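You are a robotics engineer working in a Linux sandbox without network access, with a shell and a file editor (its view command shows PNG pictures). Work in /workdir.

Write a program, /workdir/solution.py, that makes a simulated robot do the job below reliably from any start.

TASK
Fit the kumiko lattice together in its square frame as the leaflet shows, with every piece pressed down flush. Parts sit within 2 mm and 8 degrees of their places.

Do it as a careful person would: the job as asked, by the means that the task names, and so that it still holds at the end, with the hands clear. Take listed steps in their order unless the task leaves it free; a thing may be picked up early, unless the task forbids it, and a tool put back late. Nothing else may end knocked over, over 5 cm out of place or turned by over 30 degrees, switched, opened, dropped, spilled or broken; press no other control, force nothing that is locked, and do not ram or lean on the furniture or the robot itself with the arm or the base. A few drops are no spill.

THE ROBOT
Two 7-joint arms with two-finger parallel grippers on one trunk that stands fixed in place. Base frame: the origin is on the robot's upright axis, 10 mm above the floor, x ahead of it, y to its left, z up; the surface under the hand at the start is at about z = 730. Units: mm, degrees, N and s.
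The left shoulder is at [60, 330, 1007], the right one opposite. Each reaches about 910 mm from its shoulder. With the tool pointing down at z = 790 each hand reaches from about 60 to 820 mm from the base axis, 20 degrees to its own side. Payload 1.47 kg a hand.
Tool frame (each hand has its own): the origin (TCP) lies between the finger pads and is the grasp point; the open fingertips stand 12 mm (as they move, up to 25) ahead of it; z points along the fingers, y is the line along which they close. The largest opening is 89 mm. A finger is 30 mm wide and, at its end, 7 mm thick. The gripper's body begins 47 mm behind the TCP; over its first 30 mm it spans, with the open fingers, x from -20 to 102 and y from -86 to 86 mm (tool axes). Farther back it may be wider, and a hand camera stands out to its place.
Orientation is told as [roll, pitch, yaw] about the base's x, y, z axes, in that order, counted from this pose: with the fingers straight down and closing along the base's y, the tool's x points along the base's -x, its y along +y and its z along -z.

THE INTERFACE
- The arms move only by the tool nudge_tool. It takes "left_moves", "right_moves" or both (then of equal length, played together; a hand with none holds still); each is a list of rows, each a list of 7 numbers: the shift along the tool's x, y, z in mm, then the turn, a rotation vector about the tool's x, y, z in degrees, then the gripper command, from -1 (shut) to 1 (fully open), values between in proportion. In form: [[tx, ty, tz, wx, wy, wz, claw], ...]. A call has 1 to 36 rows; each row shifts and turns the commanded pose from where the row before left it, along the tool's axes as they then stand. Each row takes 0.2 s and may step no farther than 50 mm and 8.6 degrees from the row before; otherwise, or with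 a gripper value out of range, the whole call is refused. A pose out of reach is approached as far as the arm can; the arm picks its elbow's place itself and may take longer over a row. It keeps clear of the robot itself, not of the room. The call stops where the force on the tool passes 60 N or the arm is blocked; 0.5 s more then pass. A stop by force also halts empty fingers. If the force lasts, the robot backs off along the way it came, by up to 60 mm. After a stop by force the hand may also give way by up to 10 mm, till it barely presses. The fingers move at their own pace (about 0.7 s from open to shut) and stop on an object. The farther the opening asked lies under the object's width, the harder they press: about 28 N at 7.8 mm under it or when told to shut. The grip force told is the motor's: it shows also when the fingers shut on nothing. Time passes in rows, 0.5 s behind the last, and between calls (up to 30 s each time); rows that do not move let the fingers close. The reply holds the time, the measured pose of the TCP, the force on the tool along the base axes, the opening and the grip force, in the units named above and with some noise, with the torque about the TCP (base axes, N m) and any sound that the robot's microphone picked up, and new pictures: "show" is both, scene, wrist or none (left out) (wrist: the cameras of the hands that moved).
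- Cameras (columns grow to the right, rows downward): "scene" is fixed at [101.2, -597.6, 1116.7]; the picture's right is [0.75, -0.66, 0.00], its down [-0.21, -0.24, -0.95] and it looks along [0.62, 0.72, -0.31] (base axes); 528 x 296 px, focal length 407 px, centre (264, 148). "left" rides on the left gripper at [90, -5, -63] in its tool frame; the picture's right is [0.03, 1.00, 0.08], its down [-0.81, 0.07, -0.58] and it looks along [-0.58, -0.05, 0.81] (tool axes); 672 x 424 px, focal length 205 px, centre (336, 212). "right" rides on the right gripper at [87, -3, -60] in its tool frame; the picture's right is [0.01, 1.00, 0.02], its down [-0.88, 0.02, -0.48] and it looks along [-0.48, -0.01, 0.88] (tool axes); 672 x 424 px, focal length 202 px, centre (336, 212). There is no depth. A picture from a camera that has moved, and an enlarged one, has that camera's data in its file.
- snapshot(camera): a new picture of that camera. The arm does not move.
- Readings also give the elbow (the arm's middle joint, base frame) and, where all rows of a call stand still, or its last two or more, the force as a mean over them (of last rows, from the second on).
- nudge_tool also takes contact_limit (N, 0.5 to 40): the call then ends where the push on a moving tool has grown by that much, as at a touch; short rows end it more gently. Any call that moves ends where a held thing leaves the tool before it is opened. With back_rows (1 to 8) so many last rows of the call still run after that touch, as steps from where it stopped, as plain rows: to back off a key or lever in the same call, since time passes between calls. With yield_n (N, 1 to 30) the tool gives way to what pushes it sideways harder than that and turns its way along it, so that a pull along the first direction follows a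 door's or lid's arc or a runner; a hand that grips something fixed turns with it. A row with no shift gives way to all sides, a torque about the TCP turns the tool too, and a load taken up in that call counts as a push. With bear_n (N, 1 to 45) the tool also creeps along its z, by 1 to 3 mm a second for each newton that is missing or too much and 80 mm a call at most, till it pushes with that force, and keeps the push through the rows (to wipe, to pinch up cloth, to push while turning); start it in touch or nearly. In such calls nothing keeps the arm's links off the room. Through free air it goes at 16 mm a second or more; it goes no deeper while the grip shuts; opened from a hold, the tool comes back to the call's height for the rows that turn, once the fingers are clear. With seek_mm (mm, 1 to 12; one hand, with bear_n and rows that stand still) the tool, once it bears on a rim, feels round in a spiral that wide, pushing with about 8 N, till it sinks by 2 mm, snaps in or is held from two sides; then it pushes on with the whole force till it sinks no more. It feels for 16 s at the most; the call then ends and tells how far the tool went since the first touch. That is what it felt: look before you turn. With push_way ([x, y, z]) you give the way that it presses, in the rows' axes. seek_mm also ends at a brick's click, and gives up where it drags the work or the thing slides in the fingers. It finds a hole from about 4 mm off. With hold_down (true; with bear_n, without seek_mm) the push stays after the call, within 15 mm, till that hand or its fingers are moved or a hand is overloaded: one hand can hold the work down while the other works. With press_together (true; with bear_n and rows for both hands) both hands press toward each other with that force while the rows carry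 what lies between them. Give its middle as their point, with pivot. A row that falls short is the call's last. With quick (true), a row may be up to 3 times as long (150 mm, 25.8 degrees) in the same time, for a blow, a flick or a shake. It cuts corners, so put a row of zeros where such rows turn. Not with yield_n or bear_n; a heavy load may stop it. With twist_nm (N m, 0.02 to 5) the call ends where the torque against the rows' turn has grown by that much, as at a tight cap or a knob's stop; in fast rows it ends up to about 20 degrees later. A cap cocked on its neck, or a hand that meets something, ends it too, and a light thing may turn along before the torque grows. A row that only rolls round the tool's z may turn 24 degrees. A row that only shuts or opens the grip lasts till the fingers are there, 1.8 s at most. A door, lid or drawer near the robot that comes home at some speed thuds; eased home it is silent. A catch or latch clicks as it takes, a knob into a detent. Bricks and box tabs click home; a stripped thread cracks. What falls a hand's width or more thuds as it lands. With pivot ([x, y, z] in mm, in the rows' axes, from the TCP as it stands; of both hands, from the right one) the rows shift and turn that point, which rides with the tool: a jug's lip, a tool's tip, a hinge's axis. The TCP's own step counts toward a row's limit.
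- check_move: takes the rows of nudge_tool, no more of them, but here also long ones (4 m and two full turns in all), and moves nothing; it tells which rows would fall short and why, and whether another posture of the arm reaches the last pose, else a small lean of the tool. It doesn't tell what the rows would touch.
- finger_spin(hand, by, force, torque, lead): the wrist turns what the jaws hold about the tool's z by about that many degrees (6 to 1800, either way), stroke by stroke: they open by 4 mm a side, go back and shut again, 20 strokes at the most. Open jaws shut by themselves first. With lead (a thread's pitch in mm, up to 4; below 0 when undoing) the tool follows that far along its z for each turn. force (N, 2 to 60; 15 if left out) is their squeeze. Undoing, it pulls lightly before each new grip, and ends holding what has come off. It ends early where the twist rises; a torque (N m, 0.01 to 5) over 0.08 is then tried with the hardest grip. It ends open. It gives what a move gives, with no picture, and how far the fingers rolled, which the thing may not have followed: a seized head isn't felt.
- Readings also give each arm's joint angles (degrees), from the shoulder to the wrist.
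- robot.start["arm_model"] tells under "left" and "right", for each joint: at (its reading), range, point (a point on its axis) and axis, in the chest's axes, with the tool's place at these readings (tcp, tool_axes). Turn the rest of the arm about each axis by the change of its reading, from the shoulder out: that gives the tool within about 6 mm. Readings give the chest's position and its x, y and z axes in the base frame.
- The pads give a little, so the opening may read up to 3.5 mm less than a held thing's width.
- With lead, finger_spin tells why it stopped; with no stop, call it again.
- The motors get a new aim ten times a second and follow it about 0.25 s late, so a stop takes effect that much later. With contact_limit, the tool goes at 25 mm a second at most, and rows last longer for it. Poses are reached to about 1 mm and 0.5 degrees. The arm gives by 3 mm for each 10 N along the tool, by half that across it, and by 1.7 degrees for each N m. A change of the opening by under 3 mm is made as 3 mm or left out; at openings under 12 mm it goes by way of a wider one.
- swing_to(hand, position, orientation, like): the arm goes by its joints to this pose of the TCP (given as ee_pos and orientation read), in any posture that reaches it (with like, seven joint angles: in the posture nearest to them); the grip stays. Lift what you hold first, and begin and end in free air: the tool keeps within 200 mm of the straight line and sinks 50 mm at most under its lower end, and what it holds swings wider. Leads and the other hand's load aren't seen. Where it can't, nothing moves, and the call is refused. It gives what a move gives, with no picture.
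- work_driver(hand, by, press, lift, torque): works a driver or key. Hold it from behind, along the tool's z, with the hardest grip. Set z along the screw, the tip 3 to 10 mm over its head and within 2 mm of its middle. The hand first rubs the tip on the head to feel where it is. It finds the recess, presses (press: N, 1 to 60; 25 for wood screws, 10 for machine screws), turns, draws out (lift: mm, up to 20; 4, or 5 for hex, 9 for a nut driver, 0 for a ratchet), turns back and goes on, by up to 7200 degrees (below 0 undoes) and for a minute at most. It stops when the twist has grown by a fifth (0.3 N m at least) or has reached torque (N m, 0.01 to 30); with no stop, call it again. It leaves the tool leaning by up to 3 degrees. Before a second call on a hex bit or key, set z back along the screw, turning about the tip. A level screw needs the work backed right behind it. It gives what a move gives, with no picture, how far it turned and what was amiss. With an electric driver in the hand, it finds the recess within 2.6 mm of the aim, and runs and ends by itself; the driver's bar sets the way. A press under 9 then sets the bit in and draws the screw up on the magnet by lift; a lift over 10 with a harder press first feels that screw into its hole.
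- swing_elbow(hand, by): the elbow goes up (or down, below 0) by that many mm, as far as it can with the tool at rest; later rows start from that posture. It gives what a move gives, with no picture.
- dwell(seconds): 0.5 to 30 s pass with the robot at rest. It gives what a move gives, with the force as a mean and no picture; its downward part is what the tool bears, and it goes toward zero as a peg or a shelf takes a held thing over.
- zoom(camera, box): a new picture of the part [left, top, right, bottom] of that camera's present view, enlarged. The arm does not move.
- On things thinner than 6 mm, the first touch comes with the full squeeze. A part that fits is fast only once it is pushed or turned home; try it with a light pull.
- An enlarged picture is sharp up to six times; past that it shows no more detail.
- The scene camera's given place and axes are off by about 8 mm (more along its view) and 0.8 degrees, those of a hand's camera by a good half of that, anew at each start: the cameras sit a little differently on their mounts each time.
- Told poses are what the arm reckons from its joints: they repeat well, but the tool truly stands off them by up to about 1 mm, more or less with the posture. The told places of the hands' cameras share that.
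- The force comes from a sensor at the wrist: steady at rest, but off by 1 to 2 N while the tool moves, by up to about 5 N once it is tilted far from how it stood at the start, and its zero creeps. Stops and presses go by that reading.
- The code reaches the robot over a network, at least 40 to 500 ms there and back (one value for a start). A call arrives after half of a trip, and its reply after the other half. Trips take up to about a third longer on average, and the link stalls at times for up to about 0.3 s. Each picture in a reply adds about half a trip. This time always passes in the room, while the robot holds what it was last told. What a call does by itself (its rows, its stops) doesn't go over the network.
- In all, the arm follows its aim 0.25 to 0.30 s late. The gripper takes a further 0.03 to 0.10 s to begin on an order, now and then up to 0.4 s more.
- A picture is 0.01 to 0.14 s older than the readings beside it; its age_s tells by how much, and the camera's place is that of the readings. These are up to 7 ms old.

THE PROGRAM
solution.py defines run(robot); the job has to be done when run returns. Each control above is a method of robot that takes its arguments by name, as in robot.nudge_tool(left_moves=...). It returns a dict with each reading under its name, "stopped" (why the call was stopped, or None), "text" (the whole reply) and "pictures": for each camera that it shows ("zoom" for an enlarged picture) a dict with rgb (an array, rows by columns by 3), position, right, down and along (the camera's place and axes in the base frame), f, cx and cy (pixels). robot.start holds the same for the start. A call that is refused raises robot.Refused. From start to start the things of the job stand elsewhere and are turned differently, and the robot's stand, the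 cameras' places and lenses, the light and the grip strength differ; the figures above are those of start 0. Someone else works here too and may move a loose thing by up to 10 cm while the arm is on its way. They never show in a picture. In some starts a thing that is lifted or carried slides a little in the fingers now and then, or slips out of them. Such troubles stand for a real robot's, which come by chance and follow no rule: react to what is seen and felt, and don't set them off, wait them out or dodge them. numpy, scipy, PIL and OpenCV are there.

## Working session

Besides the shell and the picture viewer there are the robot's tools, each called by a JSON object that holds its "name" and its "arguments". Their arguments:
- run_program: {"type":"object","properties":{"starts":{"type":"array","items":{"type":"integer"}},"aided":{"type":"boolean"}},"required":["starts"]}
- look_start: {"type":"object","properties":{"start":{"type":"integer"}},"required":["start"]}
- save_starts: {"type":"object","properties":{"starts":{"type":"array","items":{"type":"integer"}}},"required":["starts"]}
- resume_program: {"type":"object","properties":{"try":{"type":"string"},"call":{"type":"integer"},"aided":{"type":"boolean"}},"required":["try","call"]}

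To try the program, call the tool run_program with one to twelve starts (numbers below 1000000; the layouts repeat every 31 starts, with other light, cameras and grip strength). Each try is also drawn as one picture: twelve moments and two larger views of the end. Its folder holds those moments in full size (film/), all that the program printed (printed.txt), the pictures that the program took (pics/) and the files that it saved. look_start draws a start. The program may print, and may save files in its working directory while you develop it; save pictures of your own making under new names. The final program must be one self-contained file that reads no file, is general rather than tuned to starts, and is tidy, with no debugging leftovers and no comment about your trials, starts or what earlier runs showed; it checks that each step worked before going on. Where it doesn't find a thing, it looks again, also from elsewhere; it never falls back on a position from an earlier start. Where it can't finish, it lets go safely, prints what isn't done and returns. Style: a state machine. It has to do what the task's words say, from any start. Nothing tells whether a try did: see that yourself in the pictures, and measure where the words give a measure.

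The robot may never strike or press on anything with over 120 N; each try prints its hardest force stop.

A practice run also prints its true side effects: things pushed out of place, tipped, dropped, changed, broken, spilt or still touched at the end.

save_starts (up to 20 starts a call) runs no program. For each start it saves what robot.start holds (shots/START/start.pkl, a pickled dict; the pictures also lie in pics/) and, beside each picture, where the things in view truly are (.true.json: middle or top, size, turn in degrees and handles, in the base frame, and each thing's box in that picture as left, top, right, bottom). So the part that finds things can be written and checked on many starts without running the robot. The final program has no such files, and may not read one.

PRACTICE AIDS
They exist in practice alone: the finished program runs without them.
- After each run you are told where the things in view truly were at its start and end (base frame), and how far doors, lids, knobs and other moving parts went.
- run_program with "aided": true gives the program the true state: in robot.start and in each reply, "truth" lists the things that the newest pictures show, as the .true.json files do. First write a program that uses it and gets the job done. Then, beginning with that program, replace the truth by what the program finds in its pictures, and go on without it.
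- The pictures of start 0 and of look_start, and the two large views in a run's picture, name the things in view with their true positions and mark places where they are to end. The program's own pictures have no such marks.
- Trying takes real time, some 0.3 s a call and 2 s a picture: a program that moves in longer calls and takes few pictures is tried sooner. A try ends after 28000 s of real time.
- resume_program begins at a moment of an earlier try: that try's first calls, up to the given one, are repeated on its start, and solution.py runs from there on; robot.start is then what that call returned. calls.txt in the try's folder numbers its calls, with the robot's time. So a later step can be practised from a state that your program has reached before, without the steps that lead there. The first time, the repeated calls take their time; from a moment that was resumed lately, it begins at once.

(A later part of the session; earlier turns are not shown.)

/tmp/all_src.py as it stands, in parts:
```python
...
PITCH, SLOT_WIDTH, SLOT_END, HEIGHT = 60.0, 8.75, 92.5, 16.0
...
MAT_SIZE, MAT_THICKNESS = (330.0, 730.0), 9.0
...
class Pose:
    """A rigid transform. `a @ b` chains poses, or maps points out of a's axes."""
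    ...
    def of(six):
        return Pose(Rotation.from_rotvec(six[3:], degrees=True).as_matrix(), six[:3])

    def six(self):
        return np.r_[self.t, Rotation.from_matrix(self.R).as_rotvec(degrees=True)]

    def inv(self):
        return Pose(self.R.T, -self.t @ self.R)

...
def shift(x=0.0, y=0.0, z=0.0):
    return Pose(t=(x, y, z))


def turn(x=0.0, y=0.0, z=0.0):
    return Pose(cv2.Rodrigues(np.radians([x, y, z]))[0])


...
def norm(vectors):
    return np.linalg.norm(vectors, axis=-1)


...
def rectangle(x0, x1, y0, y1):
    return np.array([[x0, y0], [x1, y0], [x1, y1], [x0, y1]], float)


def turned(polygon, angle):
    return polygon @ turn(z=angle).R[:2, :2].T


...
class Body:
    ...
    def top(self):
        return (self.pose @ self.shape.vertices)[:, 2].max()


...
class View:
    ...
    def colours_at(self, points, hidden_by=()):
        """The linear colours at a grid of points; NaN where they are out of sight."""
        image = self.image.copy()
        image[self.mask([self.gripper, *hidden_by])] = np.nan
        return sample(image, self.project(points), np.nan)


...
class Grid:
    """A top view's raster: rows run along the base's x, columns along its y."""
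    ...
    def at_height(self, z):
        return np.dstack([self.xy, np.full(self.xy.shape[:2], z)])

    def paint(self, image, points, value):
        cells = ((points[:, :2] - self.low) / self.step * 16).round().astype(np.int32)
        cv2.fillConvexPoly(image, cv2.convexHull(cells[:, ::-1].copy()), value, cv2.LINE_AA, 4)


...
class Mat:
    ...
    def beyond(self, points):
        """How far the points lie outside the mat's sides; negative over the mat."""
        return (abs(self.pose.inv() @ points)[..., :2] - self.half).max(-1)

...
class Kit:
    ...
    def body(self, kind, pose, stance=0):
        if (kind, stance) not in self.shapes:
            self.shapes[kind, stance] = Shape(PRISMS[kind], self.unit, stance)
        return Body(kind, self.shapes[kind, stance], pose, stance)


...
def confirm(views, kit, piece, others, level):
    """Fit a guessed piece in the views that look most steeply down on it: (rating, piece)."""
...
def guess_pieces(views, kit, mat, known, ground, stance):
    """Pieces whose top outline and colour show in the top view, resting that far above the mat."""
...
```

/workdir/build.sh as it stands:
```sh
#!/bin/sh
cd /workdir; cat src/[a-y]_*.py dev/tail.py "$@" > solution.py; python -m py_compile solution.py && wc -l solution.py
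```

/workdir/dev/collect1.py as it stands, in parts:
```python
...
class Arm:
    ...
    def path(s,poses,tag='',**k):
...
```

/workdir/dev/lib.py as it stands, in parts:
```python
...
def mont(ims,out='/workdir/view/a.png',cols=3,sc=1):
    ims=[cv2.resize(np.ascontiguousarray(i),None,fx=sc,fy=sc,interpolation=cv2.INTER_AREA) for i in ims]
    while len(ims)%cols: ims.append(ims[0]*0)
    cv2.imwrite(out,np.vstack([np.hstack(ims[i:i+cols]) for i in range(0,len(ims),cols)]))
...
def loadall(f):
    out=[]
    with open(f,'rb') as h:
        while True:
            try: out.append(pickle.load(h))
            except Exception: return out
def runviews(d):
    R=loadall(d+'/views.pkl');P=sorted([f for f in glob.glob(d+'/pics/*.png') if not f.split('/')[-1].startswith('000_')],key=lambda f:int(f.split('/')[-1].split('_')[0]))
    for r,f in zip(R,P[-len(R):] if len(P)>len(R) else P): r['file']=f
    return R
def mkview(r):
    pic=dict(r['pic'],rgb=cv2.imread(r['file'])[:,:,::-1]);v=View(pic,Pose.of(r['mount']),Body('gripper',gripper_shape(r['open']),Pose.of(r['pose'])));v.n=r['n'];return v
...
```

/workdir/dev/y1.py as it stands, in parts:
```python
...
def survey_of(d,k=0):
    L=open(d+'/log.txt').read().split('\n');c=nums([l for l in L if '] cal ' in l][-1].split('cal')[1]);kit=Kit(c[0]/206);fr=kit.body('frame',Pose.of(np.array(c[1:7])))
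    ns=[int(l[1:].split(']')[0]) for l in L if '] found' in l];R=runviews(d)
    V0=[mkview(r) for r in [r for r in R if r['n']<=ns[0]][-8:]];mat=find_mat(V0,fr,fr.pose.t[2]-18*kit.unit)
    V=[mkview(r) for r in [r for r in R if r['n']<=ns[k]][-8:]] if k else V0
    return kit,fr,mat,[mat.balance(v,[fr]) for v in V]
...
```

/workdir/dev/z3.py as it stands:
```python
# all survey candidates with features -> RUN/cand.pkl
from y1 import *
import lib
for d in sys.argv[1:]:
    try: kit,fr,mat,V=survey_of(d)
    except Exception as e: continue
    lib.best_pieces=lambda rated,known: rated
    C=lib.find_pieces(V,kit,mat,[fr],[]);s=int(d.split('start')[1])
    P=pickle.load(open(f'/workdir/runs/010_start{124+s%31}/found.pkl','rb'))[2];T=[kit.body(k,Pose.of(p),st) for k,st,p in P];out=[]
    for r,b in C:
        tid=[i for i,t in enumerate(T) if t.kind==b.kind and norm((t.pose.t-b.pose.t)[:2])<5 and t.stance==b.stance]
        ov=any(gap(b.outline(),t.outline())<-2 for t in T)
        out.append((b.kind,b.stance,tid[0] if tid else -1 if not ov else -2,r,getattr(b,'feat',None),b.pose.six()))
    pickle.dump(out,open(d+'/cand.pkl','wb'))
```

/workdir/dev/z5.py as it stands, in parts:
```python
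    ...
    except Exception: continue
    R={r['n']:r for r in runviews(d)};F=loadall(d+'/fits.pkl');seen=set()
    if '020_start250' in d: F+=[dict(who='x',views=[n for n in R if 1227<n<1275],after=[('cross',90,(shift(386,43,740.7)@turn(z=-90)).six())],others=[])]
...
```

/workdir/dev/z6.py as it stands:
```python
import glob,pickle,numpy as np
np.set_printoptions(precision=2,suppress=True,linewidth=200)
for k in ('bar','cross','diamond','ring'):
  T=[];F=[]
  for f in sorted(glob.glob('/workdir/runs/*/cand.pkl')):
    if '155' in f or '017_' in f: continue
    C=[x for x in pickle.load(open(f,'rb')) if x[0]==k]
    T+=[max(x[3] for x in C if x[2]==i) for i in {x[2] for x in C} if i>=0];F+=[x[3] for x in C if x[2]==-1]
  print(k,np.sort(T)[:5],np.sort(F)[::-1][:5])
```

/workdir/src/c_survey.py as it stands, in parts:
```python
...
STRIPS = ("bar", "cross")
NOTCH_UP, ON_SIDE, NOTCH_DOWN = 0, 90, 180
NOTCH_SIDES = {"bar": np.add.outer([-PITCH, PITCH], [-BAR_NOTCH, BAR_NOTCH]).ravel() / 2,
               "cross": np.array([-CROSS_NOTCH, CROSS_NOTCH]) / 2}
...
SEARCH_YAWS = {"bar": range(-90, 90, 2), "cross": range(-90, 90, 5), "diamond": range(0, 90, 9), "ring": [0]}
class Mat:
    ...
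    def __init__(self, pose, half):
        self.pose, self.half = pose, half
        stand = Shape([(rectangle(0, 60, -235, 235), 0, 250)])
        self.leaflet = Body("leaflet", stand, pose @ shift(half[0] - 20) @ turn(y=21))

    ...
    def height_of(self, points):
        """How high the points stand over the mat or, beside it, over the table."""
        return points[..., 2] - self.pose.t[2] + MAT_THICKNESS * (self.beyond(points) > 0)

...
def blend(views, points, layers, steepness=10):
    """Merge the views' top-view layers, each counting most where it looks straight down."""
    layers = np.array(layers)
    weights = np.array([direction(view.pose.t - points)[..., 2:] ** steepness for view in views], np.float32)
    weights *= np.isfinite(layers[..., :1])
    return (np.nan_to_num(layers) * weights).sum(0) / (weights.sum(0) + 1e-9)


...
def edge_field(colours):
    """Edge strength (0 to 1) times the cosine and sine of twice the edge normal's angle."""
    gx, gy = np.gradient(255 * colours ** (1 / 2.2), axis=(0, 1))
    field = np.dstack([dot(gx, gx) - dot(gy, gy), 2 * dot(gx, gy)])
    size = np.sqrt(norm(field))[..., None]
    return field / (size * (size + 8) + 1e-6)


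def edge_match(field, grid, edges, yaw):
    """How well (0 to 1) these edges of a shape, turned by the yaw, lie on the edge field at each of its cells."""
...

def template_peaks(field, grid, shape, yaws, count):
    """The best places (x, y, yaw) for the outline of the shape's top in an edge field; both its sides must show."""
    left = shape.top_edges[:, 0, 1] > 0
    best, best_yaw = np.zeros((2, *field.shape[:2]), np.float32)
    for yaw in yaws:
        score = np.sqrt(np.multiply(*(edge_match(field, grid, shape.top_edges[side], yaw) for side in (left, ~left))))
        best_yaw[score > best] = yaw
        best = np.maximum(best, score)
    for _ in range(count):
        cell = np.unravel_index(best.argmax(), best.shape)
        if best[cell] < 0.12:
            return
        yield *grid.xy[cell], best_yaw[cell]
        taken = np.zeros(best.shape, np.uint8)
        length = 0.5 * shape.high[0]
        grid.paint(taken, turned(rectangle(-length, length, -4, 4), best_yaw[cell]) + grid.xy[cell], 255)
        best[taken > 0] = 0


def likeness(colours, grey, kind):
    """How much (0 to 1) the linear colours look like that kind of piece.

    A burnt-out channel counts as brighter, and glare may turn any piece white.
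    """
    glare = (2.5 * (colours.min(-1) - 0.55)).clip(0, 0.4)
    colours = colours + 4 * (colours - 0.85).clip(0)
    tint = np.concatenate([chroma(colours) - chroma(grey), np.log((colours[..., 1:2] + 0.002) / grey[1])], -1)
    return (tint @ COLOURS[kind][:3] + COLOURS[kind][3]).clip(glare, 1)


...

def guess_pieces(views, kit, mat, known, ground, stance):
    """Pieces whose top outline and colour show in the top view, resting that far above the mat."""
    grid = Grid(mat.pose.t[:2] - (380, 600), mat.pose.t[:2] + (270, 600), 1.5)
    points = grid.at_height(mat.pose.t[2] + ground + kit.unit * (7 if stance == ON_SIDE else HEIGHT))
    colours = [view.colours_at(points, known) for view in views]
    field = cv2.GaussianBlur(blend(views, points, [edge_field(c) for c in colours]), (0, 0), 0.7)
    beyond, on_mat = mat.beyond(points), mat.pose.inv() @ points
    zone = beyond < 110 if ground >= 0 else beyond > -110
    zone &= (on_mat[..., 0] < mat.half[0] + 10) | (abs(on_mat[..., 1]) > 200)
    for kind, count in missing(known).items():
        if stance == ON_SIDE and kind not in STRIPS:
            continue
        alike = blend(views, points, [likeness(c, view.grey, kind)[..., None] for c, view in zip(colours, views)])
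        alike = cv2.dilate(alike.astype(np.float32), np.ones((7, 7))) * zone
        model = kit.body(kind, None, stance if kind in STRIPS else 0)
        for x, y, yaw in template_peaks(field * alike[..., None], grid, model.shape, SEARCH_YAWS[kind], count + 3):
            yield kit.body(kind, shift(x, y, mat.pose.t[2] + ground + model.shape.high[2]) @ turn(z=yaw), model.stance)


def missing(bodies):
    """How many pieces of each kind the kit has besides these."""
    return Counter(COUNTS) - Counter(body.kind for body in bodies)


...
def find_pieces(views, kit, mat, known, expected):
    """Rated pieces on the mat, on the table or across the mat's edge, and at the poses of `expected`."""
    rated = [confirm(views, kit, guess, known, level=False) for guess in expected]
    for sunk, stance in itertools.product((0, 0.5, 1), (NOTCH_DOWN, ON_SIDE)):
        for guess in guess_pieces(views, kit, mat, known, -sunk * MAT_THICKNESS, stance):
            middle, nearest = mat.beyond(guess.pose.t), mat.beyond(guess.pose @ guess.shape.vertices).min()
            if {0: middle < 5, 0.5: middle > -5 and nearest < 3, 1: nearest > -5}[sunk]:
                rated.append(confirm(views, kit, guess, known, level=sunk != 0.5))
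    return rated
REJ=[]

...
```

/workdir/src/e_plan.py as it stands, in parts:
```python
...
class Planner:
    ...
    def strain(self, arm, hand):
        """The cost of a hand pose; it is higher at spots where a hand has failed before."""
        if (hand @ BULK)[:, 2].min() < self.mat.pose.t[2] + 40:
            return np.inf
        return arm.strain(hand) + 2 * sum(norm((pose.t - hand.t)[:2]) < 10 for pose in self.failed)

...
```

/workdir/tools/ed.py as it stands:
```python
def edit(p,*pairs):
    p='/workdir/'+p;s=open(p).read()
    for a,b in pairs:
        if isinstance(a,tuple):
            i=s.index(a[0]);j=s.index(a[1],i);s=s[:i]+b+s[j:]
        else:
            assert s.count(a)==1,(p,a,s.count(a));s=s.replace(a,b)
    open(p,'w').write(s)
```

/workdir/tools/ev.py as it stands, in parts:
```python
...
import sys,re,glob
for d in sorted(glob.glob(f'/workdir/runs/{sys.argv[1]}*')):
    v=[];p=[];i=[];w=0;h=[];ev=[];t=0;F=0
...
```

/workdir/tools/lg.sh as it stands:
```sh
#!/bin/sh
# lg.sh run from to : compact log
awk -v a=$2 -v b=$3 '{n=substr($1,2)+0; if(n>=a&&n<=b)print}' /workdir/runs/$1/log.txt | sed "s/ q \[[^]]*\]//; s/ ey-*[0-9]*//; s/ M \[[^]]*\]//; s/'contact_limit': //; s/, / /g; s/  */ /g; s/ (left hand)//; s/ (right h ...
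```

```bash
cd /workdir/dev && cat > z8.py <<'EOF'
from y1 import *
import lib
d='/workdir/runs/'+sys.argv[1];kit,fr,mat,V=survey_of(d);print(mat.pose.six(),mat.half)
known=[fr];lib.COUNTS={'cross':8}
tp=lib.template_peaks;ims=[]
def tp2(field,grid,shape,yaws,count):
    ims.append((255*norm(field)).clip(0,255).astype(np.uint8)[::-1,::-1])
    return tp(field,grid,shape,yaws,count+10)
lib.template_peaks=tp2
for ground in (0,-4.5):
  for i,g in enumerate(guess_pieces(V,kit,mat,known,ground,180)):
    print(i,g.pose.six()[[0,1,5]].round(),end=' ')
    if norm(g.pose.t[:2]-(843,-372))<20: print('<<<',mat.beyond(g.pose.t).round(1),mat.beyond(g.pose@g.shape.vertices).min().round(1),[round(confirm(V,kit,kit.body('cross',g.pose,180),known,l)[0],2) for l in (True,False)])
  print()
mont(ims[:1],cols=1)
EOF
python z8.py 014_start158 > /tmp/a.out & python z8.py 019_start251; wait; cat /tmp/a.out
```

```text
[700.07 -21.3  757.71   0.     0.     5.  ] [168. 351.]
0 [ 641. -291.   10.] 1 [ 646. -174.   15.] 2 [ 664. -206.   15.] 3 [ 641. -261.   20.] 4 [ 772. -207.   60.] 5 [ 754. -162.   15.] 6 [ 751. -395.   10.] 7 [ 620. -296.   10.] 8 [ 662. -287.   10.] 9 [ 625. -180.   15.] 10 [ 667. -168.   15.] 11 [ 685. -201.   10.] 12 [ 643. -210.   10.] 13 [ 839. -368.  -70.] <<< 6.3 -29.6 [np.float64(0.4), np.float64(0.6)]
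14 [ 622. -269.   20.] 15 [ 661. -254.   20.] 16 [ 647. -180.    5.] 17 [ 662. -200.    5.] 18 [ 775. -215.   60.] 19 [ 665. -212.    5.] 20 [ 733. -168.   15.] 
0 [ 640. -291.   10.] 1 [ 751. -396.   10.] 2 [ 640. -261.   20.] 3 [ 521. -549.    5.] 4 [ 523. -560.   10.] 5 [ 427. -573.    5.] 6 [ 448. -570.    5.] 7 [ 485. -552.    5.] 8 [ 542. -546.    5.] 9 [ 479. -567.    5.] 10 [ 502. -564.   10.] 11 [ 646. -174.   15.] 12 [ 464. -555.    5.] 13 [ 526. -566.   10.] 14 [ 661. -287.   10.] 15 [ 841. -368.  -70.] <<< 6.4 -29.5 [np.float64(0.37), np.float64(0.59)]
16 [ 415. -581.    5.] 17 [ 469. -575.   10.] 18 [ 457. -549.    5.] 19 [ 434. -557.    5.] 20 [ 619. -296.   10.] 
[699.05 -19.42 756.87   0.     0.     5.  ] [169.5 352.5]
0 [ 646. -174.   15.] 1 [ 640. -291.   10.] 2 [ 642. -261.   20.] 3 [ 666. -204.   15.] 4 [ 772. -207.   60.] 5 [ 754. -162.   15.] 6 [ 751. -394.   10.] 7 [ 775. -214.   60.] 8 [ 643. -297.   10.] 9 [ 661. -286.   10.] 10 [ 622. -268.   20.] 11 [ 619. -295.   10.] 12 [ 625. -180.   15.] 13 [ 667. -168.   15.] 14 [ 670. -210.   15.] 15 [ 840. -367.  -70.] <<< 6.4 -29.6 [np.float64(0.36), np.float64(0.62)]
16 [ 700. -376.    5.] 17 [ 661. -252.   25.] 18 [ 669. -379.    5.] 19 [ 639. -382.    5.] 20 [ 888. -307.  -85.] 
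0 [ 640. -291.   10.] 1 [ 450. -549.    5.] 2 [ 751. -396.   10.] 3 [ 475. -553.    5.] 4 [ 471. -547.    5.] 5 [ 427. -550.    5.] 6 [ 444. -556.    5.] 7 [ 496. -552.    5.] 8 [ 642. -261.   20.] 9 [ 492. -544.    5.] 10 [ 519. -549.    5.] 11 [ 643. -297.   10.] 12 [ 513. -543.    5.] 13 [ 661. -286.   10.] 14 [ 540. -547.    5.] 15 [ 841. -367.  -70.] <<< 6.6 -29.5 [np.float64(0.36), np.float64(0.62)]
16 [ 891. -316.  -85.] 17 [ 678. -379.    5.] 18 [ 619. -295.   10.] 19 [ 421. -558.    5.] 20 [ 639. -382.    5.] 
```

```bash
cd /workdir && python - <<'EOF'
import sys;sys.path.insert(0,'tools')
from ed import edit
edit('src/c_survey.py',(('def template_peaks(','def likeness'),'''def template_peaks(field, grid, zone, shape, yaws):
    """Places (x, y, yaw) in the zone, the best first, where both sides of the shape's top show in an edge field."""
    left = shape.top_edges[:, 0, 1] > 0
    best, best_yaw = np.zeros((2, *zone.shape), np.float32)
    for yaw in yaws:
        sides = [edge_match(field, grid, shape.top_edges[side], yaw) for side in (left, ~left)]
        score = np.sqrt(sides[0] * sides[1]) * zone
        best_yaw[score > best] = yaw
        best = np.maximum(best, score)
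    while best.max() > 0.12:
        cell = np.unravel_index(best.argmax(), best.shape)
        yield *grid.xy[cell], best_yaw[cell]
        taken, length = np.zeros(best.shape, np.uint8), 1.5 * shape.high[0]
        grid.paint(taken, turned(rectangle(-length, length, -5, 5), best_yaw[cell]) + grid.xy[cell], 255)
        best[taken > 0] = 0


'''),
(('def guess_pieces(','def missing'),'''def guess_pieces(views, kit, mat, known, sunk, stance):
    """Pieces whose outline and colour show in the top view, resting that share of the mat's thickness under its top."""
    grid, ground = Grid(mat.pose.t[:2] - (380, 600), mat.pose.t[:2] + (270, 600), 1.5), mat.level - sunk * MAT_THICKNESS
    points = grid.at_height(ground + kit.unit * (7 if stance == ON_SIDE else HEIGHT))
    colours = [view.colours_at(points, known) for view in views]
    field = cv2.GaussianBlur(blend(views, points, [edge_field(c) for c in colours]), (0, 0), 0.7)
    beyond, on_mat = mat.beyond(points), mat.pose.inv() @ points
    off_leaflet = (on_mat[..., 0] < mat.half[0] + 10) | (abs(on_mat[..., 1]) > 200)
    for kind, count in missing(known).items():
        if stance == ON_SIDE and kind not in STRIPS:
            continue
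        alike = blend(views, points, [likeness(c, view.grey, kind)[..., None] for c, view in zip(colours, views)])
        alike = cv2.dilate(alike.astype(np.float32), np.ones((7, 7))) * off_leaflet
        model = kit.body(kind, None, stance if kind in STRIPS else 0)
        zone = {ON_MAT: beyond < 5, ASTRIDE: (beyond > -5) & (beyond < model.shape.high[0]), ON_TABLE: beyond > 0}[sunk]
        peaks = template_peaks(field * alike[..., None], grid, zone, model.shape, SEARCH_YAWS[kind])
        for x, y, yaw in itertools.islice(peaks, count + 5):
            guess = kit.body(kind, shift(x, y, ground + model.shape.high[2]) @ turn(z=yaw), model.stance)
            nearest = mat.beyond(guess.pose @ guess.shape.vertices).min()
            if {ON_MAT: True, ASTRIDE: nearest < 3, ON_TABLE: nearest > -5}[sunk]:
                yield guess


'''),
(('    for sunk, stance in itertools.product((0, 0.5, 1)','    return rated\nREJ'),'''    for sunk, stance in itertools.product((ON_MAT, ASTRIDE, ON_TABLE), (NOTCH_DOWN, ON_SIDE)):
        for guess in guess_pieces(views, kit, mat, known, sunk, stance):
            rated.append(confirm(views, kit, guess, known, level=sunk != ASTRIDE))
'''),
('NOTCH_SIDES = {','ON_MAT, ASTRIDE, ON_TABLE = 0, 0.5, 1\nNOTCH_SIDES = {'),
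('        self.pose, self.half = pose, half\n','        self.pose, self.half, self.level = pose, half, pose.t[2]\n'),
('points[..., 2] - self.pose.t[2] + MAT','points[..., 2] - self.level + MAT'))
EOF
sed -i 's/self\.mat\.pose\.t\[2\]/self.mat.level/g' src/e_plan.py src/f_job.py
cd dev; rm -f ../runs/*/cand.pkl; D=$(ls -d ../runs/014_start158 ../runs/019* ../runs/02* ../runs/018* ../runs/014_start15[679] ../runs/014_start16*); (echo $D | xargs -n 2 -P 2 python z3.py > /tmp/z3.out 2>&1; python z6.py >> /tmp/z3.out) ; cat /tmp/z3.out; python - <<'EOF'
import glob,pickle
for f in sorted(glob.glob('/workdir/runs/*/cand.pkl')):
    C=pickle.load(open(f,'rb'));print(f.split('start')[1][:3],len({x[2] for x in C if x[2]>=0 and x[3]>.42}),end='; ')
EOF
```

```text
Still running in the background as job /tmp/bash_jobs.1000/0bbf38af6f84 (pid 7563).
```

```bash
cat /tmp/bash_jobs.1000/0bbf38af6f84/std*; cd /workdir; ./build.sh
```

```text
bar [0.58 0.58 0.59 0.63 0.63] [0.37 0.36 0.36 0.34 0.29]
cross [0.49 0.5  0.51 0.52 0.52] [0.4  0.4  0.37 0.36 0.36]
diamond [0.44 0.53 0.53 0.56 0.57] [0.24 0.22 0.22 0.22 0.2 ]
ring [0.6  0.61 0.62 0.66 0.66] []
156 17; 157 17; 158 17; 159 17; 160 17; 161 17; 162 17; 163 17; 164 17; 165 17; 166 17; 220 17; 224 17; 227 17; 217 17; 222 17; 223 17; 225 17; 226 17; 251 17; 249 17; 250 17; 252 17; 254 17; 248 17; 253 17; 256 17; 259 17; 1766 solution.py
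```

{"name": "run_program", "arguments": {"starts": [12,13,14,15,16,17]}}

```text
start 12: the program ran to its end; ended at 991 s after 507 calls; force stops 0; side effects: none; picture: runs/022_start12/film.png
truly, at the start (base frame, mm): lattice frame middle [707.0, -40.0, 757.0], turned -5.0 degrees; long bar middle [705.0, 122.0, 751.0], turned -173.0 degrees; long bar middle [675.0, 147.0, 751.0], turned 11.0 degrees; long bar middle [660.0, 187.0, 751.0], turned 3.0 degrees; long bar middle [661.0, 225.0, 751.0], turned 5.0 degrees; cross piece middle [748.0, -193.0, 751.0], turned -9.0 degrees; cross piece middle [770.0, -258.0, 751.0], turned 172.0 degrees; cross piece middle [758.0, -337.0, 751.0], turned -30.0 degrees; cross piece middle [879.0, -330.0, 751.0], turned -51.0 degrees; cross piece middle [653.0, -201.0, 751.0], turned 5.0 degrees; cross piece middle [636.0, -247.0, 751.0], turned -180.0 degrees; cross piece middle [673.0, -278.0, 751.0], turned -174.0 degrees; cross piece middle [665.0, -324.0, 751.0], turned 5.0 degrees; green diamond middle [462.0, 161.0, 742.0], turned 2.0 degrees; green diamond middle [659.0, -385.0, 751.0], turned 116.0 degrees; green diamond middle [699.0, 286.0, 751.0], turned 139.0 degrees
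truly, at the end (base frame, mm): lattice frame middle [708.0, -40.0, 757.0], turned -5.0 degrees; long bar middle [743.0, -43.0, 763.0], turned -95.0 degrees; long bar middle [672.0, -37.0, 763.0], turned -95.0 degrees; long bar middle [705.0, -75.0, 763.0], turned -5.0 degrees; long bar middle [711.0, -6.0, 763.0], turned -5.0 degrees; cross piece middle [643.0, 36.0, 763.0], turned -50.0 degrees; cross piece middle [771.0, -117.0, 763.0], turned 130.0 degrees; cross piece middle [783.0, 23.0, 763.0], turned 40.0 degrees; cross piece middle [631.0, -104.0, 763.0], turned 40.0 degrees; cross piece middle [783.0, 24.0, 763.0], turned -50.0 degrees; cross piece middle [771.0, -117.0, 763.0], turned -140.0 degrees; cross piece middle [643.0, 36.0, 763.0], turned -140.0 degrees; cross piece middle [632.0, -104.0, 763.0], turned -50.0 degrees; green diamond middle [778.0, -47.0, 763.0], turned -5.0 degrees; green diamond middle [637.0, -34.0, 763.0], turned 85.0 degrees; green diamond middle [713.0, 29.0, 763.0], turned 85.0 degrees
The lattice is complete.

start 13: the program ran to its end; ended at 1094 s after 594 calls; force stops 0; side effects: none; picture: runs/022_start13/film.png
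truly, at the start (base frame, mm): lattice frame middle [709.0, -43.0, 754.0], turned -89.0 degrees; long bar middle [693.0, 87.0, 749.0], turned 1.0 degrees; long bar middle [705.0, 143.0, 749.0], turned -4.0 degrees; long bar middle [709.0, 165.0, 749.0], turned -5.0 degrees; long bar middle [726.0, 201.0, 749.0], turned 1.0 degrees; cross piece middle [744.0, -204.0, 749.0], turned -142.0 degrees; cross piece middle [766.0, -258.0, 749.0], turned 179.0 degrees; cross piece middle [735.0, -309.0, 749.0], turned -170.0 degrees; cross piece middle [786.0, -329.0, 749.0], turned 18.0 degrees; cross piece middle [640.0, -220.0, 749.0], turned -18.0 degrees; cross piece middle [631.0, -269.0, 749.0], turned 128.0 degrees; cross piece middle [610.0, -301.0, 749.0], turned -28.0 degrees; cross piece middle [607.0, -342.0, 749.0], turned -24.0 degrees; green diamond middle [555.0, 149.0, 749.0], turned -78.0 degrees; green diamond middle [678.0, 278.0, 749.0], turned -93.0 degrees; green diamond middle [635.0, -404.0, 749.0], turned -113.0 degrees
truly, at the end (base frame, mm): lattice frame middle [710.0, -43.0, 754.0], turned -89.0 degrees; long bar middle [741.0, -42.0, 759.0], turned 91.0 degrees; long bar middle [679.0, -43.0, 759.0], turned -89.0 degrees; long bar middle [711.0, -74.0, 759.0], turned 1.0 degrees; long bar middle [709.0, -12.0, 759.0], turned 1.0 degrees; cross piece middle [770.0, 21.0, 759.0], turned -133.0 degrees; cross piece middle [773.0, -103.0, 759.0], turned 136.0 degrees; cross piece middle [646.0, 18.0, 759.0], turned 137.0 degrees; cross piece middle [649.0, -106.0, 759.0], turned 46.0 degrees; cross piece middle [771.0, 21.0, 759.0], turned -43.0 degrees; cross piece middle [646.0, 18.0, 759.0], turned -134.0 degrees; cross piece middle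 [649.0, -106.0, 759.0], turned 136.0 degrees; cross piece middle [773.0, -103.0, 759.0], turned 47.0 degrees; green diamond middle [772.0, -41.0, 759.0], turned -89.0 degrees; green diamond middle [708.0, 19.0, 759.0], turned -178.0 degrees; green diamond middle [648.0, -44.0, 759.0], turned 2.0 degrees
Setback in approach: the piece is not where it was
Setback in carry: the piece slipped out of the fingers
The lattice is complete.

start 14: the program ran to its end; ended at 1054 s after 552 calls; force stops 0; side effects: none; picture: runs/022_start14/film.png
truly, at the start (base frame, mm): lattice frame middle [705.0, -108.0, 759.0], turned -93.0 degrees; long bar middle [692.0, 28.0, 754.0], turned -9.0 degrees; long bar middle [715.0, 93.0, 754.0], turned -11.0 degrees; long bar middle [728.0, 127.0, 754.0], turned -180.0 degrees; long bar middle [729.0, 182.0, 754.0], turned 165.0 degrees; cross piece middle [729.0, -275.0, 754.0], turned 123.0 degrees; cross piece middle [678.0, -336.0, 754.0], turned 105.0 degrees; cross piece middle [810.0, -412.0, 754.0], turned 126.0 degrees; cross piece middle [766.0, -454.0, 754.0], turned 63.0 degrees; cross piece middle [632.0, -239.0, 754.0], turned 179.0 degrees; cross piece middle [629.0, -299.0, 754.0], turned -173.0 degrees; cross piece middle [614.0, -342.0, 754.0], turned -176.0 degrees; cross piece middle [606.0, -385.0, 754.0], turned 180.0 degrees; green diamond middle [575.0, 252.0, 754.0], turned 12.0 degrees; green diamond middle [695.0, 232.0, 754.0], turned -127.0 degrees; green diamond middle [628.0, -442.0, 754.0], turned 163.0 degrees
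truly, at the end (base frame, mm): lattice frame middle [705.0, -108.0, 759.0], turned -93.0 degrees; long bar middle [737.0, -110.0, 764.0], turned 87.0 degrees; long bar middle [674.0, -106.0, 764.0], turned -93.0 degrees; long bar middle [707.0, -77.0, 764.0], turned 177.0 degrees; long bar middle [703.0, -139.0, 764.0], turned -3.0 degrees; cross piece middle [771.0, -49.0, 764.0], turned -138.0 degrees; cross piece middle [647.0, -42.0, 764.0], turned 131.0 degrees; cross piece middle [639.0, -167.0, 764.0], turned -138.0 degrees; cross piece middle [764.0, -173.0, 764.0], turned -48.0 degrees; cross piece middle [771.0, -49.0, 764.0], turned 132.0 degrees; cross piece middle [764.0, -173.0, 764.0], turned -138.0 degrees; cross piece middle [647.0, -42.0, 764.0], turned -138.0 degrees; cross piece middle [639.0, -167.0, 764.0], turned 132.0 degrees; green diamond middle [643.0, -105.0, 764.0], turned -93.0 degrees; green diamond middle [702.0, -170.0, 764.0], turned 177.0 degrees; green diamond middle [768.0, -111.0, 764.0], turned -93.0 degrees
The lattice is complete.

start 15: the program ran to its end; ended at 970 s after 512 calls; force stops 0; side effects: none; picture: runs/022_start15/film.png
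truly, at the start (base frame, mm): lattice frame middle [685.0, -45.0, 760.0], turned -87.0 degrees; long bar middle [669.0, 93.0, 755.0], turned 3.0 degrees; long bar middle [671.0, 137.0, 755.0], turned 1.0 degrees; long bar middle [661.0, 171.0, 755.0], turned 174.0 degrees; long bar middle [686.0, 205.0, 755.0], turned -2.0 degrees; cross piece middle [723.0, -193.0, 755.0], turned -3.0 degrees; cross piece middle [761.0, -260.0, 755.0], turned 170.0 degrees; cross piece middle [781.0, -374.0, 755.0], turned 123.0 degrees; cross piece middle [761.0, -308.0, 755.0], turned -168.0 degrees; cross piece middle [605.0, -211.0, 755.0], turned 158.0 degrees; cross piece middle [615.0, -248.0, 755.0], turned 13.0 degrees; cross piece middle [599.0, -286.0, 755.0], turned 28.0 degrees; cross piece middle [600.0, -324.0, 755.0], turned 33.0 degrees; green diamond middle [463.0, 98.0, 746.0], turned -12.0 degrees; green diamond middle [643.0, 255.0, 755.0], turned 167.0 degrees; green diamond middle [718.0, 264.0, 755.0], turned 75.0 degrees
truly, at the end (base frame, mm): lattice frame middle [685.0, -45.0, 760.0], turned -87.0 degrees; long bar middle [717.0, -43.0, 766.0], turned 93.0 degrees; long bar middle [653.0, -46.0, 766.0], turned -87.0 degrees; long bar middle [684.0, -13.0, 766.0], turned -177.0 degrees; long bar middle [687.0, -76.0, 766.0], turned 3.0 degrees; cross piece middle [745.0, 21.0, 766.0], turned 47.0 degrees; cross piece middle [626.0, -111.0, 766.0], turned -132.0 degrees; cross piece middle [751.0, -105.0, 766.0], turned 137.0 degrees; cross piece middle [620.0, 16.0, 766.0], turned 137.0 degrees; cross piece middle [745.0, 21.0, 766.0], turned 137.0 degrees; cross piece middle [626.0, -110.0, 766.0], turned -43.0 degrees; cross piece middle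 [620.0, 15.0, 766.0], turned 48.0 degrees; cross piece middle [751.0, -105.0, 766.0], turned 48.0 degrees; green diamond middle [748.0, -42.0, 766.0], turned 2.0 degrees; green diamond middle [622.0, -48.0, 766.0], turned -177.0 degrees; green diamond middle [682.0, 18.0, 766.0], turned -178.0 degrees
The lattice is complete.

start 16: the program ran to its end; ended at 980 s after 523 calls; force stops 0; side effects: none; picture: runs/022_start16/film.png
truly, at the start (base frame, mm): lattice frame middle [674.0, -71.0, 768.0], turned -94.0 degrees; long bar middle [683.0, 76.0, 762.0], turned -4.0 degrees; long bar middle [679.0, 111.0, 762.0], turned -3.0 degrees; long bar middle [688.0, 151.0, 762.0], turned -4.0 degrees; long bar middle [701.0, 195.0, 762.0], turned -10.0 degrees; cross piece middle [735.0, -218.0, 762.0], turned 3.0 degrees; cross piece middle [733.0, -258.0, 762.0], turned -12.0 degrees; cross piece middle [728.0, -289.0, 762.0], turned 161.0 degrees; cross piece middle [788.0, -367.0, 762.0], turned 110.0 degrees; cross piece middle [606.0, -214.0, 762.0], turned 177.0 degrees; cross piece middle [616.0, -243.0, 762.0], turned -167.0 degrees; cross piece middle [593.0, -313.0, 762.0], turned -9.0 degrees; cross piece middle [604.0, -346.0, 762.0], turned 162.0 degrees; green diamond middle [538.0, 158.0, 762.0], turned 7.0 degrees; green diamond middle [627.0, 296.0, 760.0], turned -36.0 degrees; green diamond middle [726.0, 247.0, 762.0], turned -134.0 degrees
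truly, at the end (base frame, mm): lattice frame middle [675.0, -70.0, 768.0], turned -94.0 degrees; long bar middle [639.0, -68.0, 774.0], turned -94.0 degrees; long bar middle [711.0, -73.0, 774.0], turned 86.0 degrees; long bar middle [677.0, -35.0, 774.0], turned -4.0 degrees; long bar middle [672.0, -106.0, 774.0], turned -4.0 degrees; cross piece middle [598.0, -138.0, 774.0], turned 42.0 degrees; cross piece middle [742.0, -147.0, 774.0], turned -49.0 degrees; cross piece middle [750.0, -3.0, 774.0], turned -138.0 degrees; cross piece middle [608.0, 6.0, 774.0], turned 132.0 degrees; cross piece middle [750.0, -3.0, 774.0], turned 131.0 degrees; cross piece middle [742.0, -147.0, 774.0], turned -138.0 degrees; cross piece middle [598.0, -138.0, 774.0], turned -49.0 degrees; cross piece middle [607.0, 6.0, 774.0], turned -138.0 degrees; green diamond middle [747.0, -75.0, 774.0], turned -4.0 degrees; green diamond middle [602.0, -66.0, 774.0], turned -4.0 degrees; green diamond middle [679.0, 2.0, 774.0], turned 177.0 degrees
The lattice is complete.

start 17: the program ran to its end; ended at 1098 s after 509 calls; force stops 0; side effects: none; picture: runs/022_start17/film.png
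truly, at the start (base frame, mm): lattice frame middle [673.0, -39.0, 769.0], turned -93.0 degrees; long bar middle [702.0, 110.0, 763.0], turned -6.0 degrees; long bar middle [699.0, 137.0, 763.0], turned -7.0 degrees; long bar middle [710.0, 183.0, 763.0], turned -11.0 degrees; long bar middle [700.0, 228.0, 763.0], turned 170.0 degrees; cross piece middle [704.0, -190.0, 763.0], turned 7.0 degrees; cross piece middle [702.0, -237.0, 763.0], turned -11.0 degrees; cross piece middle [700.0, -271.0, 763.0], turned -26.0 degrees; cross piece middle [722.0, -348.0, 763.0], turned 55.0 degrees; cross piece middle [582.0, -188.0, 763.0], turned 134.0 degrees; cross piece middle [582.0, -234.0, 763.0], turned -2.0 degrees; cross piece middle [599.0, -266.0, 763.0], turned -10.0 degrees; cross piece middle [590.0, -310.0, 763.0], turned 0.0 degrees; green diamond middle [543.0, 138.0, 763.0], turned -149.0 degrees; green diamond middle [664.0, 333.0, 760.0], turned -6.0 degrees; green diamond middle [724.0, 282.0, 763.0], turned 45.0 degrees
truly, at the end (base frame, mm): lattice frame middle [673.0, -38.0, 769.0], turned -93.0 degrees; long bar middle [639.0, -36.0, 774.0], turned 87.0 degrees; long bar middle [706.0, -40.0, 774.0], turned -93.0 degrees; long bar middle [674.0, -5.0, 774.0], turned -3.0 degrees; long bar middle [671.0, -71.0, 774.0], turned 177.0 degrees; cross piece middle [735.0, -108.0, 774.0], turned -48.0 degrees; cross piece middle [603.0, -101.0, 774.0], turned 42.0 degrees; cross piece middle [610.0, 32.0, 774.0], turned -48.0 degrees; cross piece middle [743.0, 25.0, 774.0], turned 42.0 degrees; cross piece middle [742.0, 25.0, 774.0], turned 132.0 degrees; cross piece middle [603.0, -101.0, 774.0], turned -48.0 degrees; cross piece middle [610.0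, 31.0, 774.0], turned 42.0 degrees; cross piece middle [735.0, -108.0, 774.0], turned 42.0 degrees; green diamond middle [739.0, -42.0, 774.0], turned 177.0 degrees; green diamond middle [606.0, -35.0, 774.0], turned 87.0 degrees; green diamond middle [676.0, 28.0, 774.0], turned -3.0 degrees
The lattice is complete.
```

```bash
cd /workdir; python tools/ev.py 022; ls runs/022_start13 runs/022_start13/film; python tools/rec.py 022_start13 | cut -c1-900
```

```text
12 [507] 990s F12 v0.54 p-0.9..0.7 i0.61/1.8 found17 rev1.00 => The lattice is complete.
13 [594] 1094s F12 v0.00 p-1.3..15.5 i0.64/1.2 found17 {90 NOTE grasp missed True} slid-1@133 slid-3@155 slid-3@185 slid-8@329 {463 TROUBLE the piece is not where it was} found3 {519 TROUBLE the piece slipped out of the fingers} found2 rev1.00 => The lattice is complete.
14 [552] 1054s F12 v0.52 p-0.7..0.6 i0.61/1.6 found17 set_down@153 set_down@432 set_down@495 rev1.00 => The lattice is complete.
15 [512] 970s F12 v0.58 p-0.7..0.3 i0.65/1.5 found17 slid-4@64 rev1.00 => The lattice is complete.
16 [523] 980s F13 v0.55 p-0.9..0.3 i0.71/1.6 found17 set_down@271 rev0.90 => The lattice is complete.
17 [509] 1098s F12 v0.46 p-0.8..0.6 i0.68/1.3 found17 rev0.86 => The lattice is complete.
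runs/022_start13:
calls.txt
film
film.png
fits.pkl
log.txt
pics
printed.txt
solution.py
views.pkl

runs/022_start13/film:
00_0s.png
01_40s.png
02_82s.png
03_108s.png
04_190s.png
05_269s.png
06_372s.png
07_514s.png
08_707s.png
09_829s.png
10_974s.png
11_1094s.png
== t13
  {463 is not where i} f3 486:Ll29d14m3c4.1@618,256,749 v.70 carry press
  {519 slipped out of} f2 542:Ll29d14m3c4.6@803,118,748 v.69 carry press
```

View /workdir/runs/022_start13/film.png

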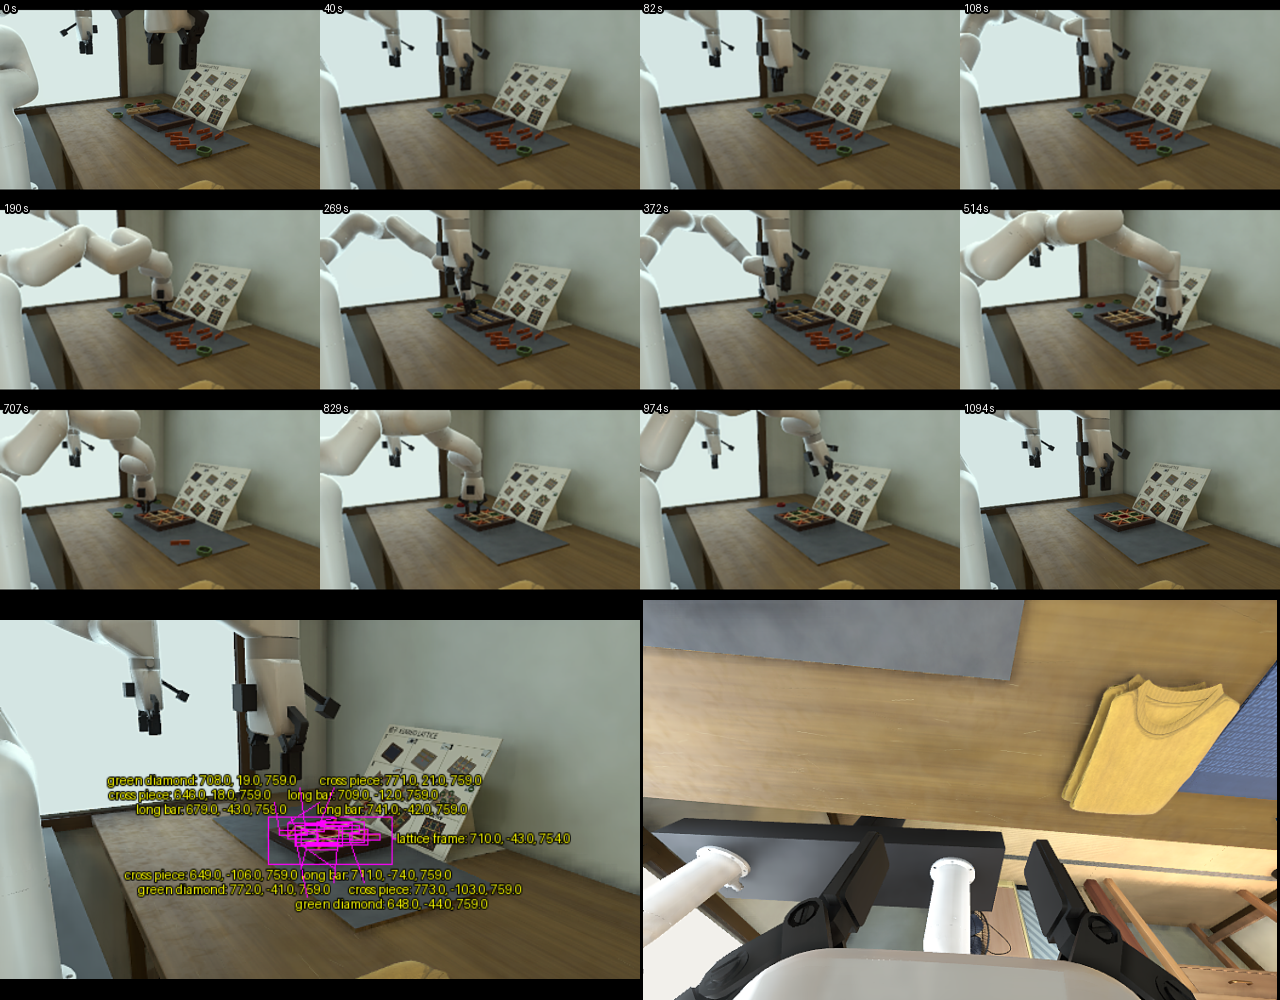

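```bash
cd /workdir/dev; cat > fin.py <<'EOF'
# fin.py BATCH : top view of the finished lattice + the leaflet (scene camera), per start
from y1 import *
ims=[];lf=[]
D=sorted(glob.glob(f'/workdir/runs/{sys.argv[1]}*'))
for d in D:
    F=loadall(d+'/fits.pkl')[-1];v=mkview(runviews(d)[-1]);p=Pose.of(F['after'][0][2]);u=F['unit']
    P=p@Grid((-115*u,-115*u),(115*u,115*u),230*u/220).at_height(8*u)[:220,:220]
    im=np.ascontiguousarray((255*np.nan_to_num(v.colours_at(P))**(1/2.2)).astype(np.uint8)[::-1,::-1,::-1]);cv2.putText(im,d.split('start')[1],(3,14),0,.5,(0,255,255),2)
    f=sorted(glob.glob(d+'/film/*.png'))[-1];s=cv2.imread(f);h,w=s.shape[:2]
    s=cv2.resize(s[int(.25*h):int(.75*h),int(.5*w):int(.5*w+.62*h)],(220,180),interpolation=cv2.INTER_CUBIC)
    ims.append(np.vstack([im,s]))
mont(ims,cols=min(6,len(ims)))
EOF
python fin.py 022; cd ..; grep -n "RES press 15" runs/022_start13/log.txt; tools/lg.sh 022_start13 85 92;
```

```text
223:[141] RES press 15.5
[85] . r swing 0 t 202.9 [409.5 -350.5 999.9] [0.1 0.2 179.8] F [0.1 -0.5 0.6] op 88.8 g 0.1 
[86] . l 14 t 207.7 [647.5 146.4 800.3] [0.0 0.1 176.1] F [0.3 0.1 -0.3] op 14.4 g 0.0 
[87] fit refit bar 1 moved [-0.33 -0.06 0.19 -0.06 0. -0.02] sup 0.80
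[87] fit refit bar 1 moved [ 0.01 -0.2 0.68 -0.28 0.16 0.03] sup 0.82
[87] fit refit bar 1 moved [-0.24 0.13 0.08 0.14 0.02 0.01] sup 0.76
[87] fit refit bar 1 moved [-0.1 0.18 0.32 1.49 0.15 0.04] sup 0.83
[87] RES seen 0.76
[87] STATE grasp near long bar
[88] . l 2 t 208.9 [647.4 146.3 796.3] [0.0 0.1 175.6] F [0.6 -0.1 -0.3] op 14.4 g 0.0 
[89] . l 3 {3.0} t 210.1 [648.8 145.6 785.3] [-0.2 -0.3 176.1] F [0.4 -0.1 0.1] op 14.4 g 0.1 
[90] . l 8 {3.0} t 212.2 [648.3 145.5 775.7] [0.0 0.1 176.1] F [0.3 0.2 0.6] op 14.4 g 0.1 S 8: TOUCH; 
[90] NOTE grasp missed True
[91] . l 3 t 213.4 [647.6 145.7 790.4] [0.0 0.1 176.1] F [0.2 -0.1 -0.3] op 14.4 g 0.1 
[91] STATE choose near long bar
[91] STATE begin near long bar
[91] STATE approach near long bar
[91] plan L l0 d9 m-68 c5.1 op 16.1 at [704.8 143.5 749. 0.1 0. -4.1]
[92] . l 6 t 216.7 [636.1 147.5 800.6] [0.0 0.1 176.1] F [0.2 -0.2 -0.6] op 14.4 g 0.2 
```

View /workdir/view/a.png

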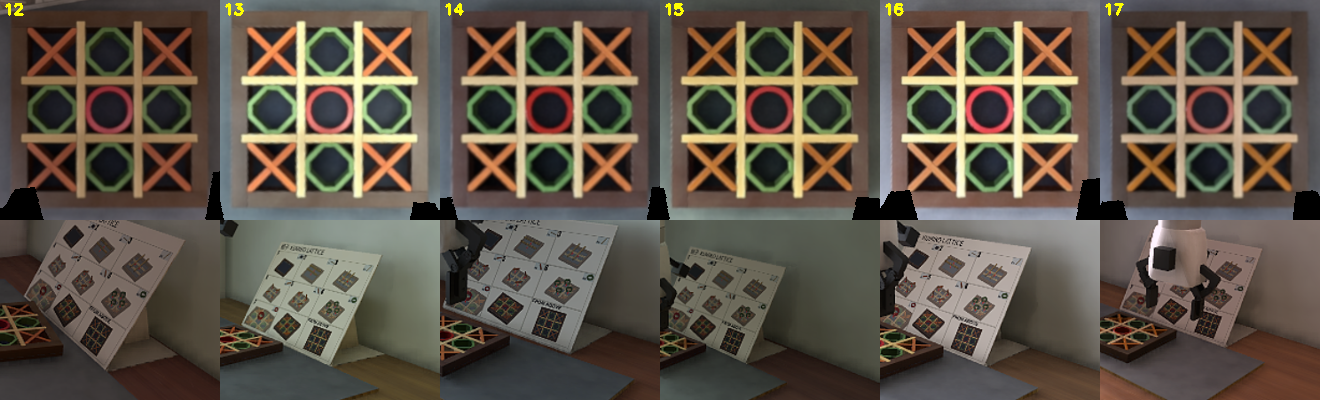

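```bash
cd /workdir; cat tools/rec.py; python tools/rec.py 021_start248 | cut -c1-700 | head -20; python tools/rec.py 021_start253 | cut -c1-700 | head -14
```

```text
# story of each recovery: rec.py BATCH
import sys,glob,re
for d in sorted(sum((glob.glob(f'/workdir/runs/{a}*') for a in sys.argv[1:]),[])):
    print('==',d[-3:]);on=False;o=[]
    for l in open(d+'/log.txt'):
        n,_,t=l.strip().partition('] ');n=n[1:]
        if 'TROUBLE' in t and not on: on=True;o=[]
        if not on: continue
        a=None
        if t.startswith('TROUBLE'): a='{%s %s}'%(n,t[8:].replace('the piece ','').replace('there is ','')[:14])
        elif t.startswith('found'): a='f'+t.split()[1]
        elif t.startswith('NOTE stray') and float(t.split()[-1])>.2: a='<%s>'%re.sub(r'\s+',' ',t[11:].replace('.]',']').replace('. ',' '))
        elif t.startswith('plan'): a='%s:%s@%s'%(n,t[5:].split(' op')[0].replace(' ',''),','.join(str(int(float(x))) for x in t.split('at [')[1].split()[:3]))
        elif t.startswith('RES seen'): a='v'+t.split()[-1][1:]
        elif t.startswith('NOTE grasp'): a='MISS'+t.split()[-1][0]
        elif t.startswith('STATE') and t.split()[1] in ('hand_over','relay','nudge','shove','press','carry','tip','tilt'): a=t.split()[1]
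        if a: o.append(a)
        if t.startswith('RES inspect') or t.startswith('END'): on=False;print(' ',' '.join(o)[:430])
== 248
  {124 slipped out of} f14 f14 <bar 180 [685 170 779] tilt 0 r 0.85> 171:Ll0d16m10c2.2@685,170,779 v.83 carry press
  {210 slipped out of} f14 233:Ll0d16m-8c1.9@682,225,749 v.87 carry press
  {316 slipped out of} f12 339:Ll43d16m16c6.0@746,-117,749 v.76 carry press
  {377 slipped out of} f11 shove 400:SHOVEf0Lw[0.27.]t0c7.3@691,74,760 f10 f10 <cross 90 [711 22 774] tilt 2 r 0.66> 450:Ll0d5m-25c4.1@710,21,774 v.74 carry press
  {479 the near left } f11 502:Rl0d5m0c2.6@716,-69,743 v.67 carry press
  {532 the near left } f11 555:Ll36d16m-33c8.9@510,52,740 v.77 557:Ll29d16m-31c8.7@509,52,740 v.78 relay 569:Ll0d16m0c1.1@487,-16,740 v.61 carry press
  {707 slipped out of} f8 730:Rl22d16m-12c3.4@642,-142,749 v.74 carry press
  {864 slipped out of} f6 887:Rl8d5m-33c6.9@522,-90,738 v.41 shove 891:SHOVEc90Rw[-19.73.]t0c16.6@523,-91,736 {894 the fingers la} f6 917:Rl8d5m-30c5.4@522,-90,738 v.46 shove 921:SHOVEc90Rw[-19.73.]t0c16.6@523,-92,735 {924 the fingers la} f6 947:Rl8d5m-28c4.2@522,-90,739 v.57 relay {957 slipped out of} f6 {980 no way to take} f6 {1002 no way to take} f6 {1024 no way to take}
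== 253
  {105 slipped out of} f16 128:Rl0d14m0c1.6@530,-4,752 v.72 carry press
  {171 slipped out of} f14 f14 <bar 180 [686 84 781] tilt 2 r 0.81> 218:Ll8d14m-9c2.0@685,84,781 v.85 carry press
  {357 slipped out of} f11 380:Rl43d14m0c3.7@800,-301,752 v.67 carry press
  {410 no way to take} f10 {433 no way to take} f10 {455 no way to take} f10 {477 no way to take} f10 {499 no way to take} f10 {521 no way to take} f10 {543 no way to take}
```

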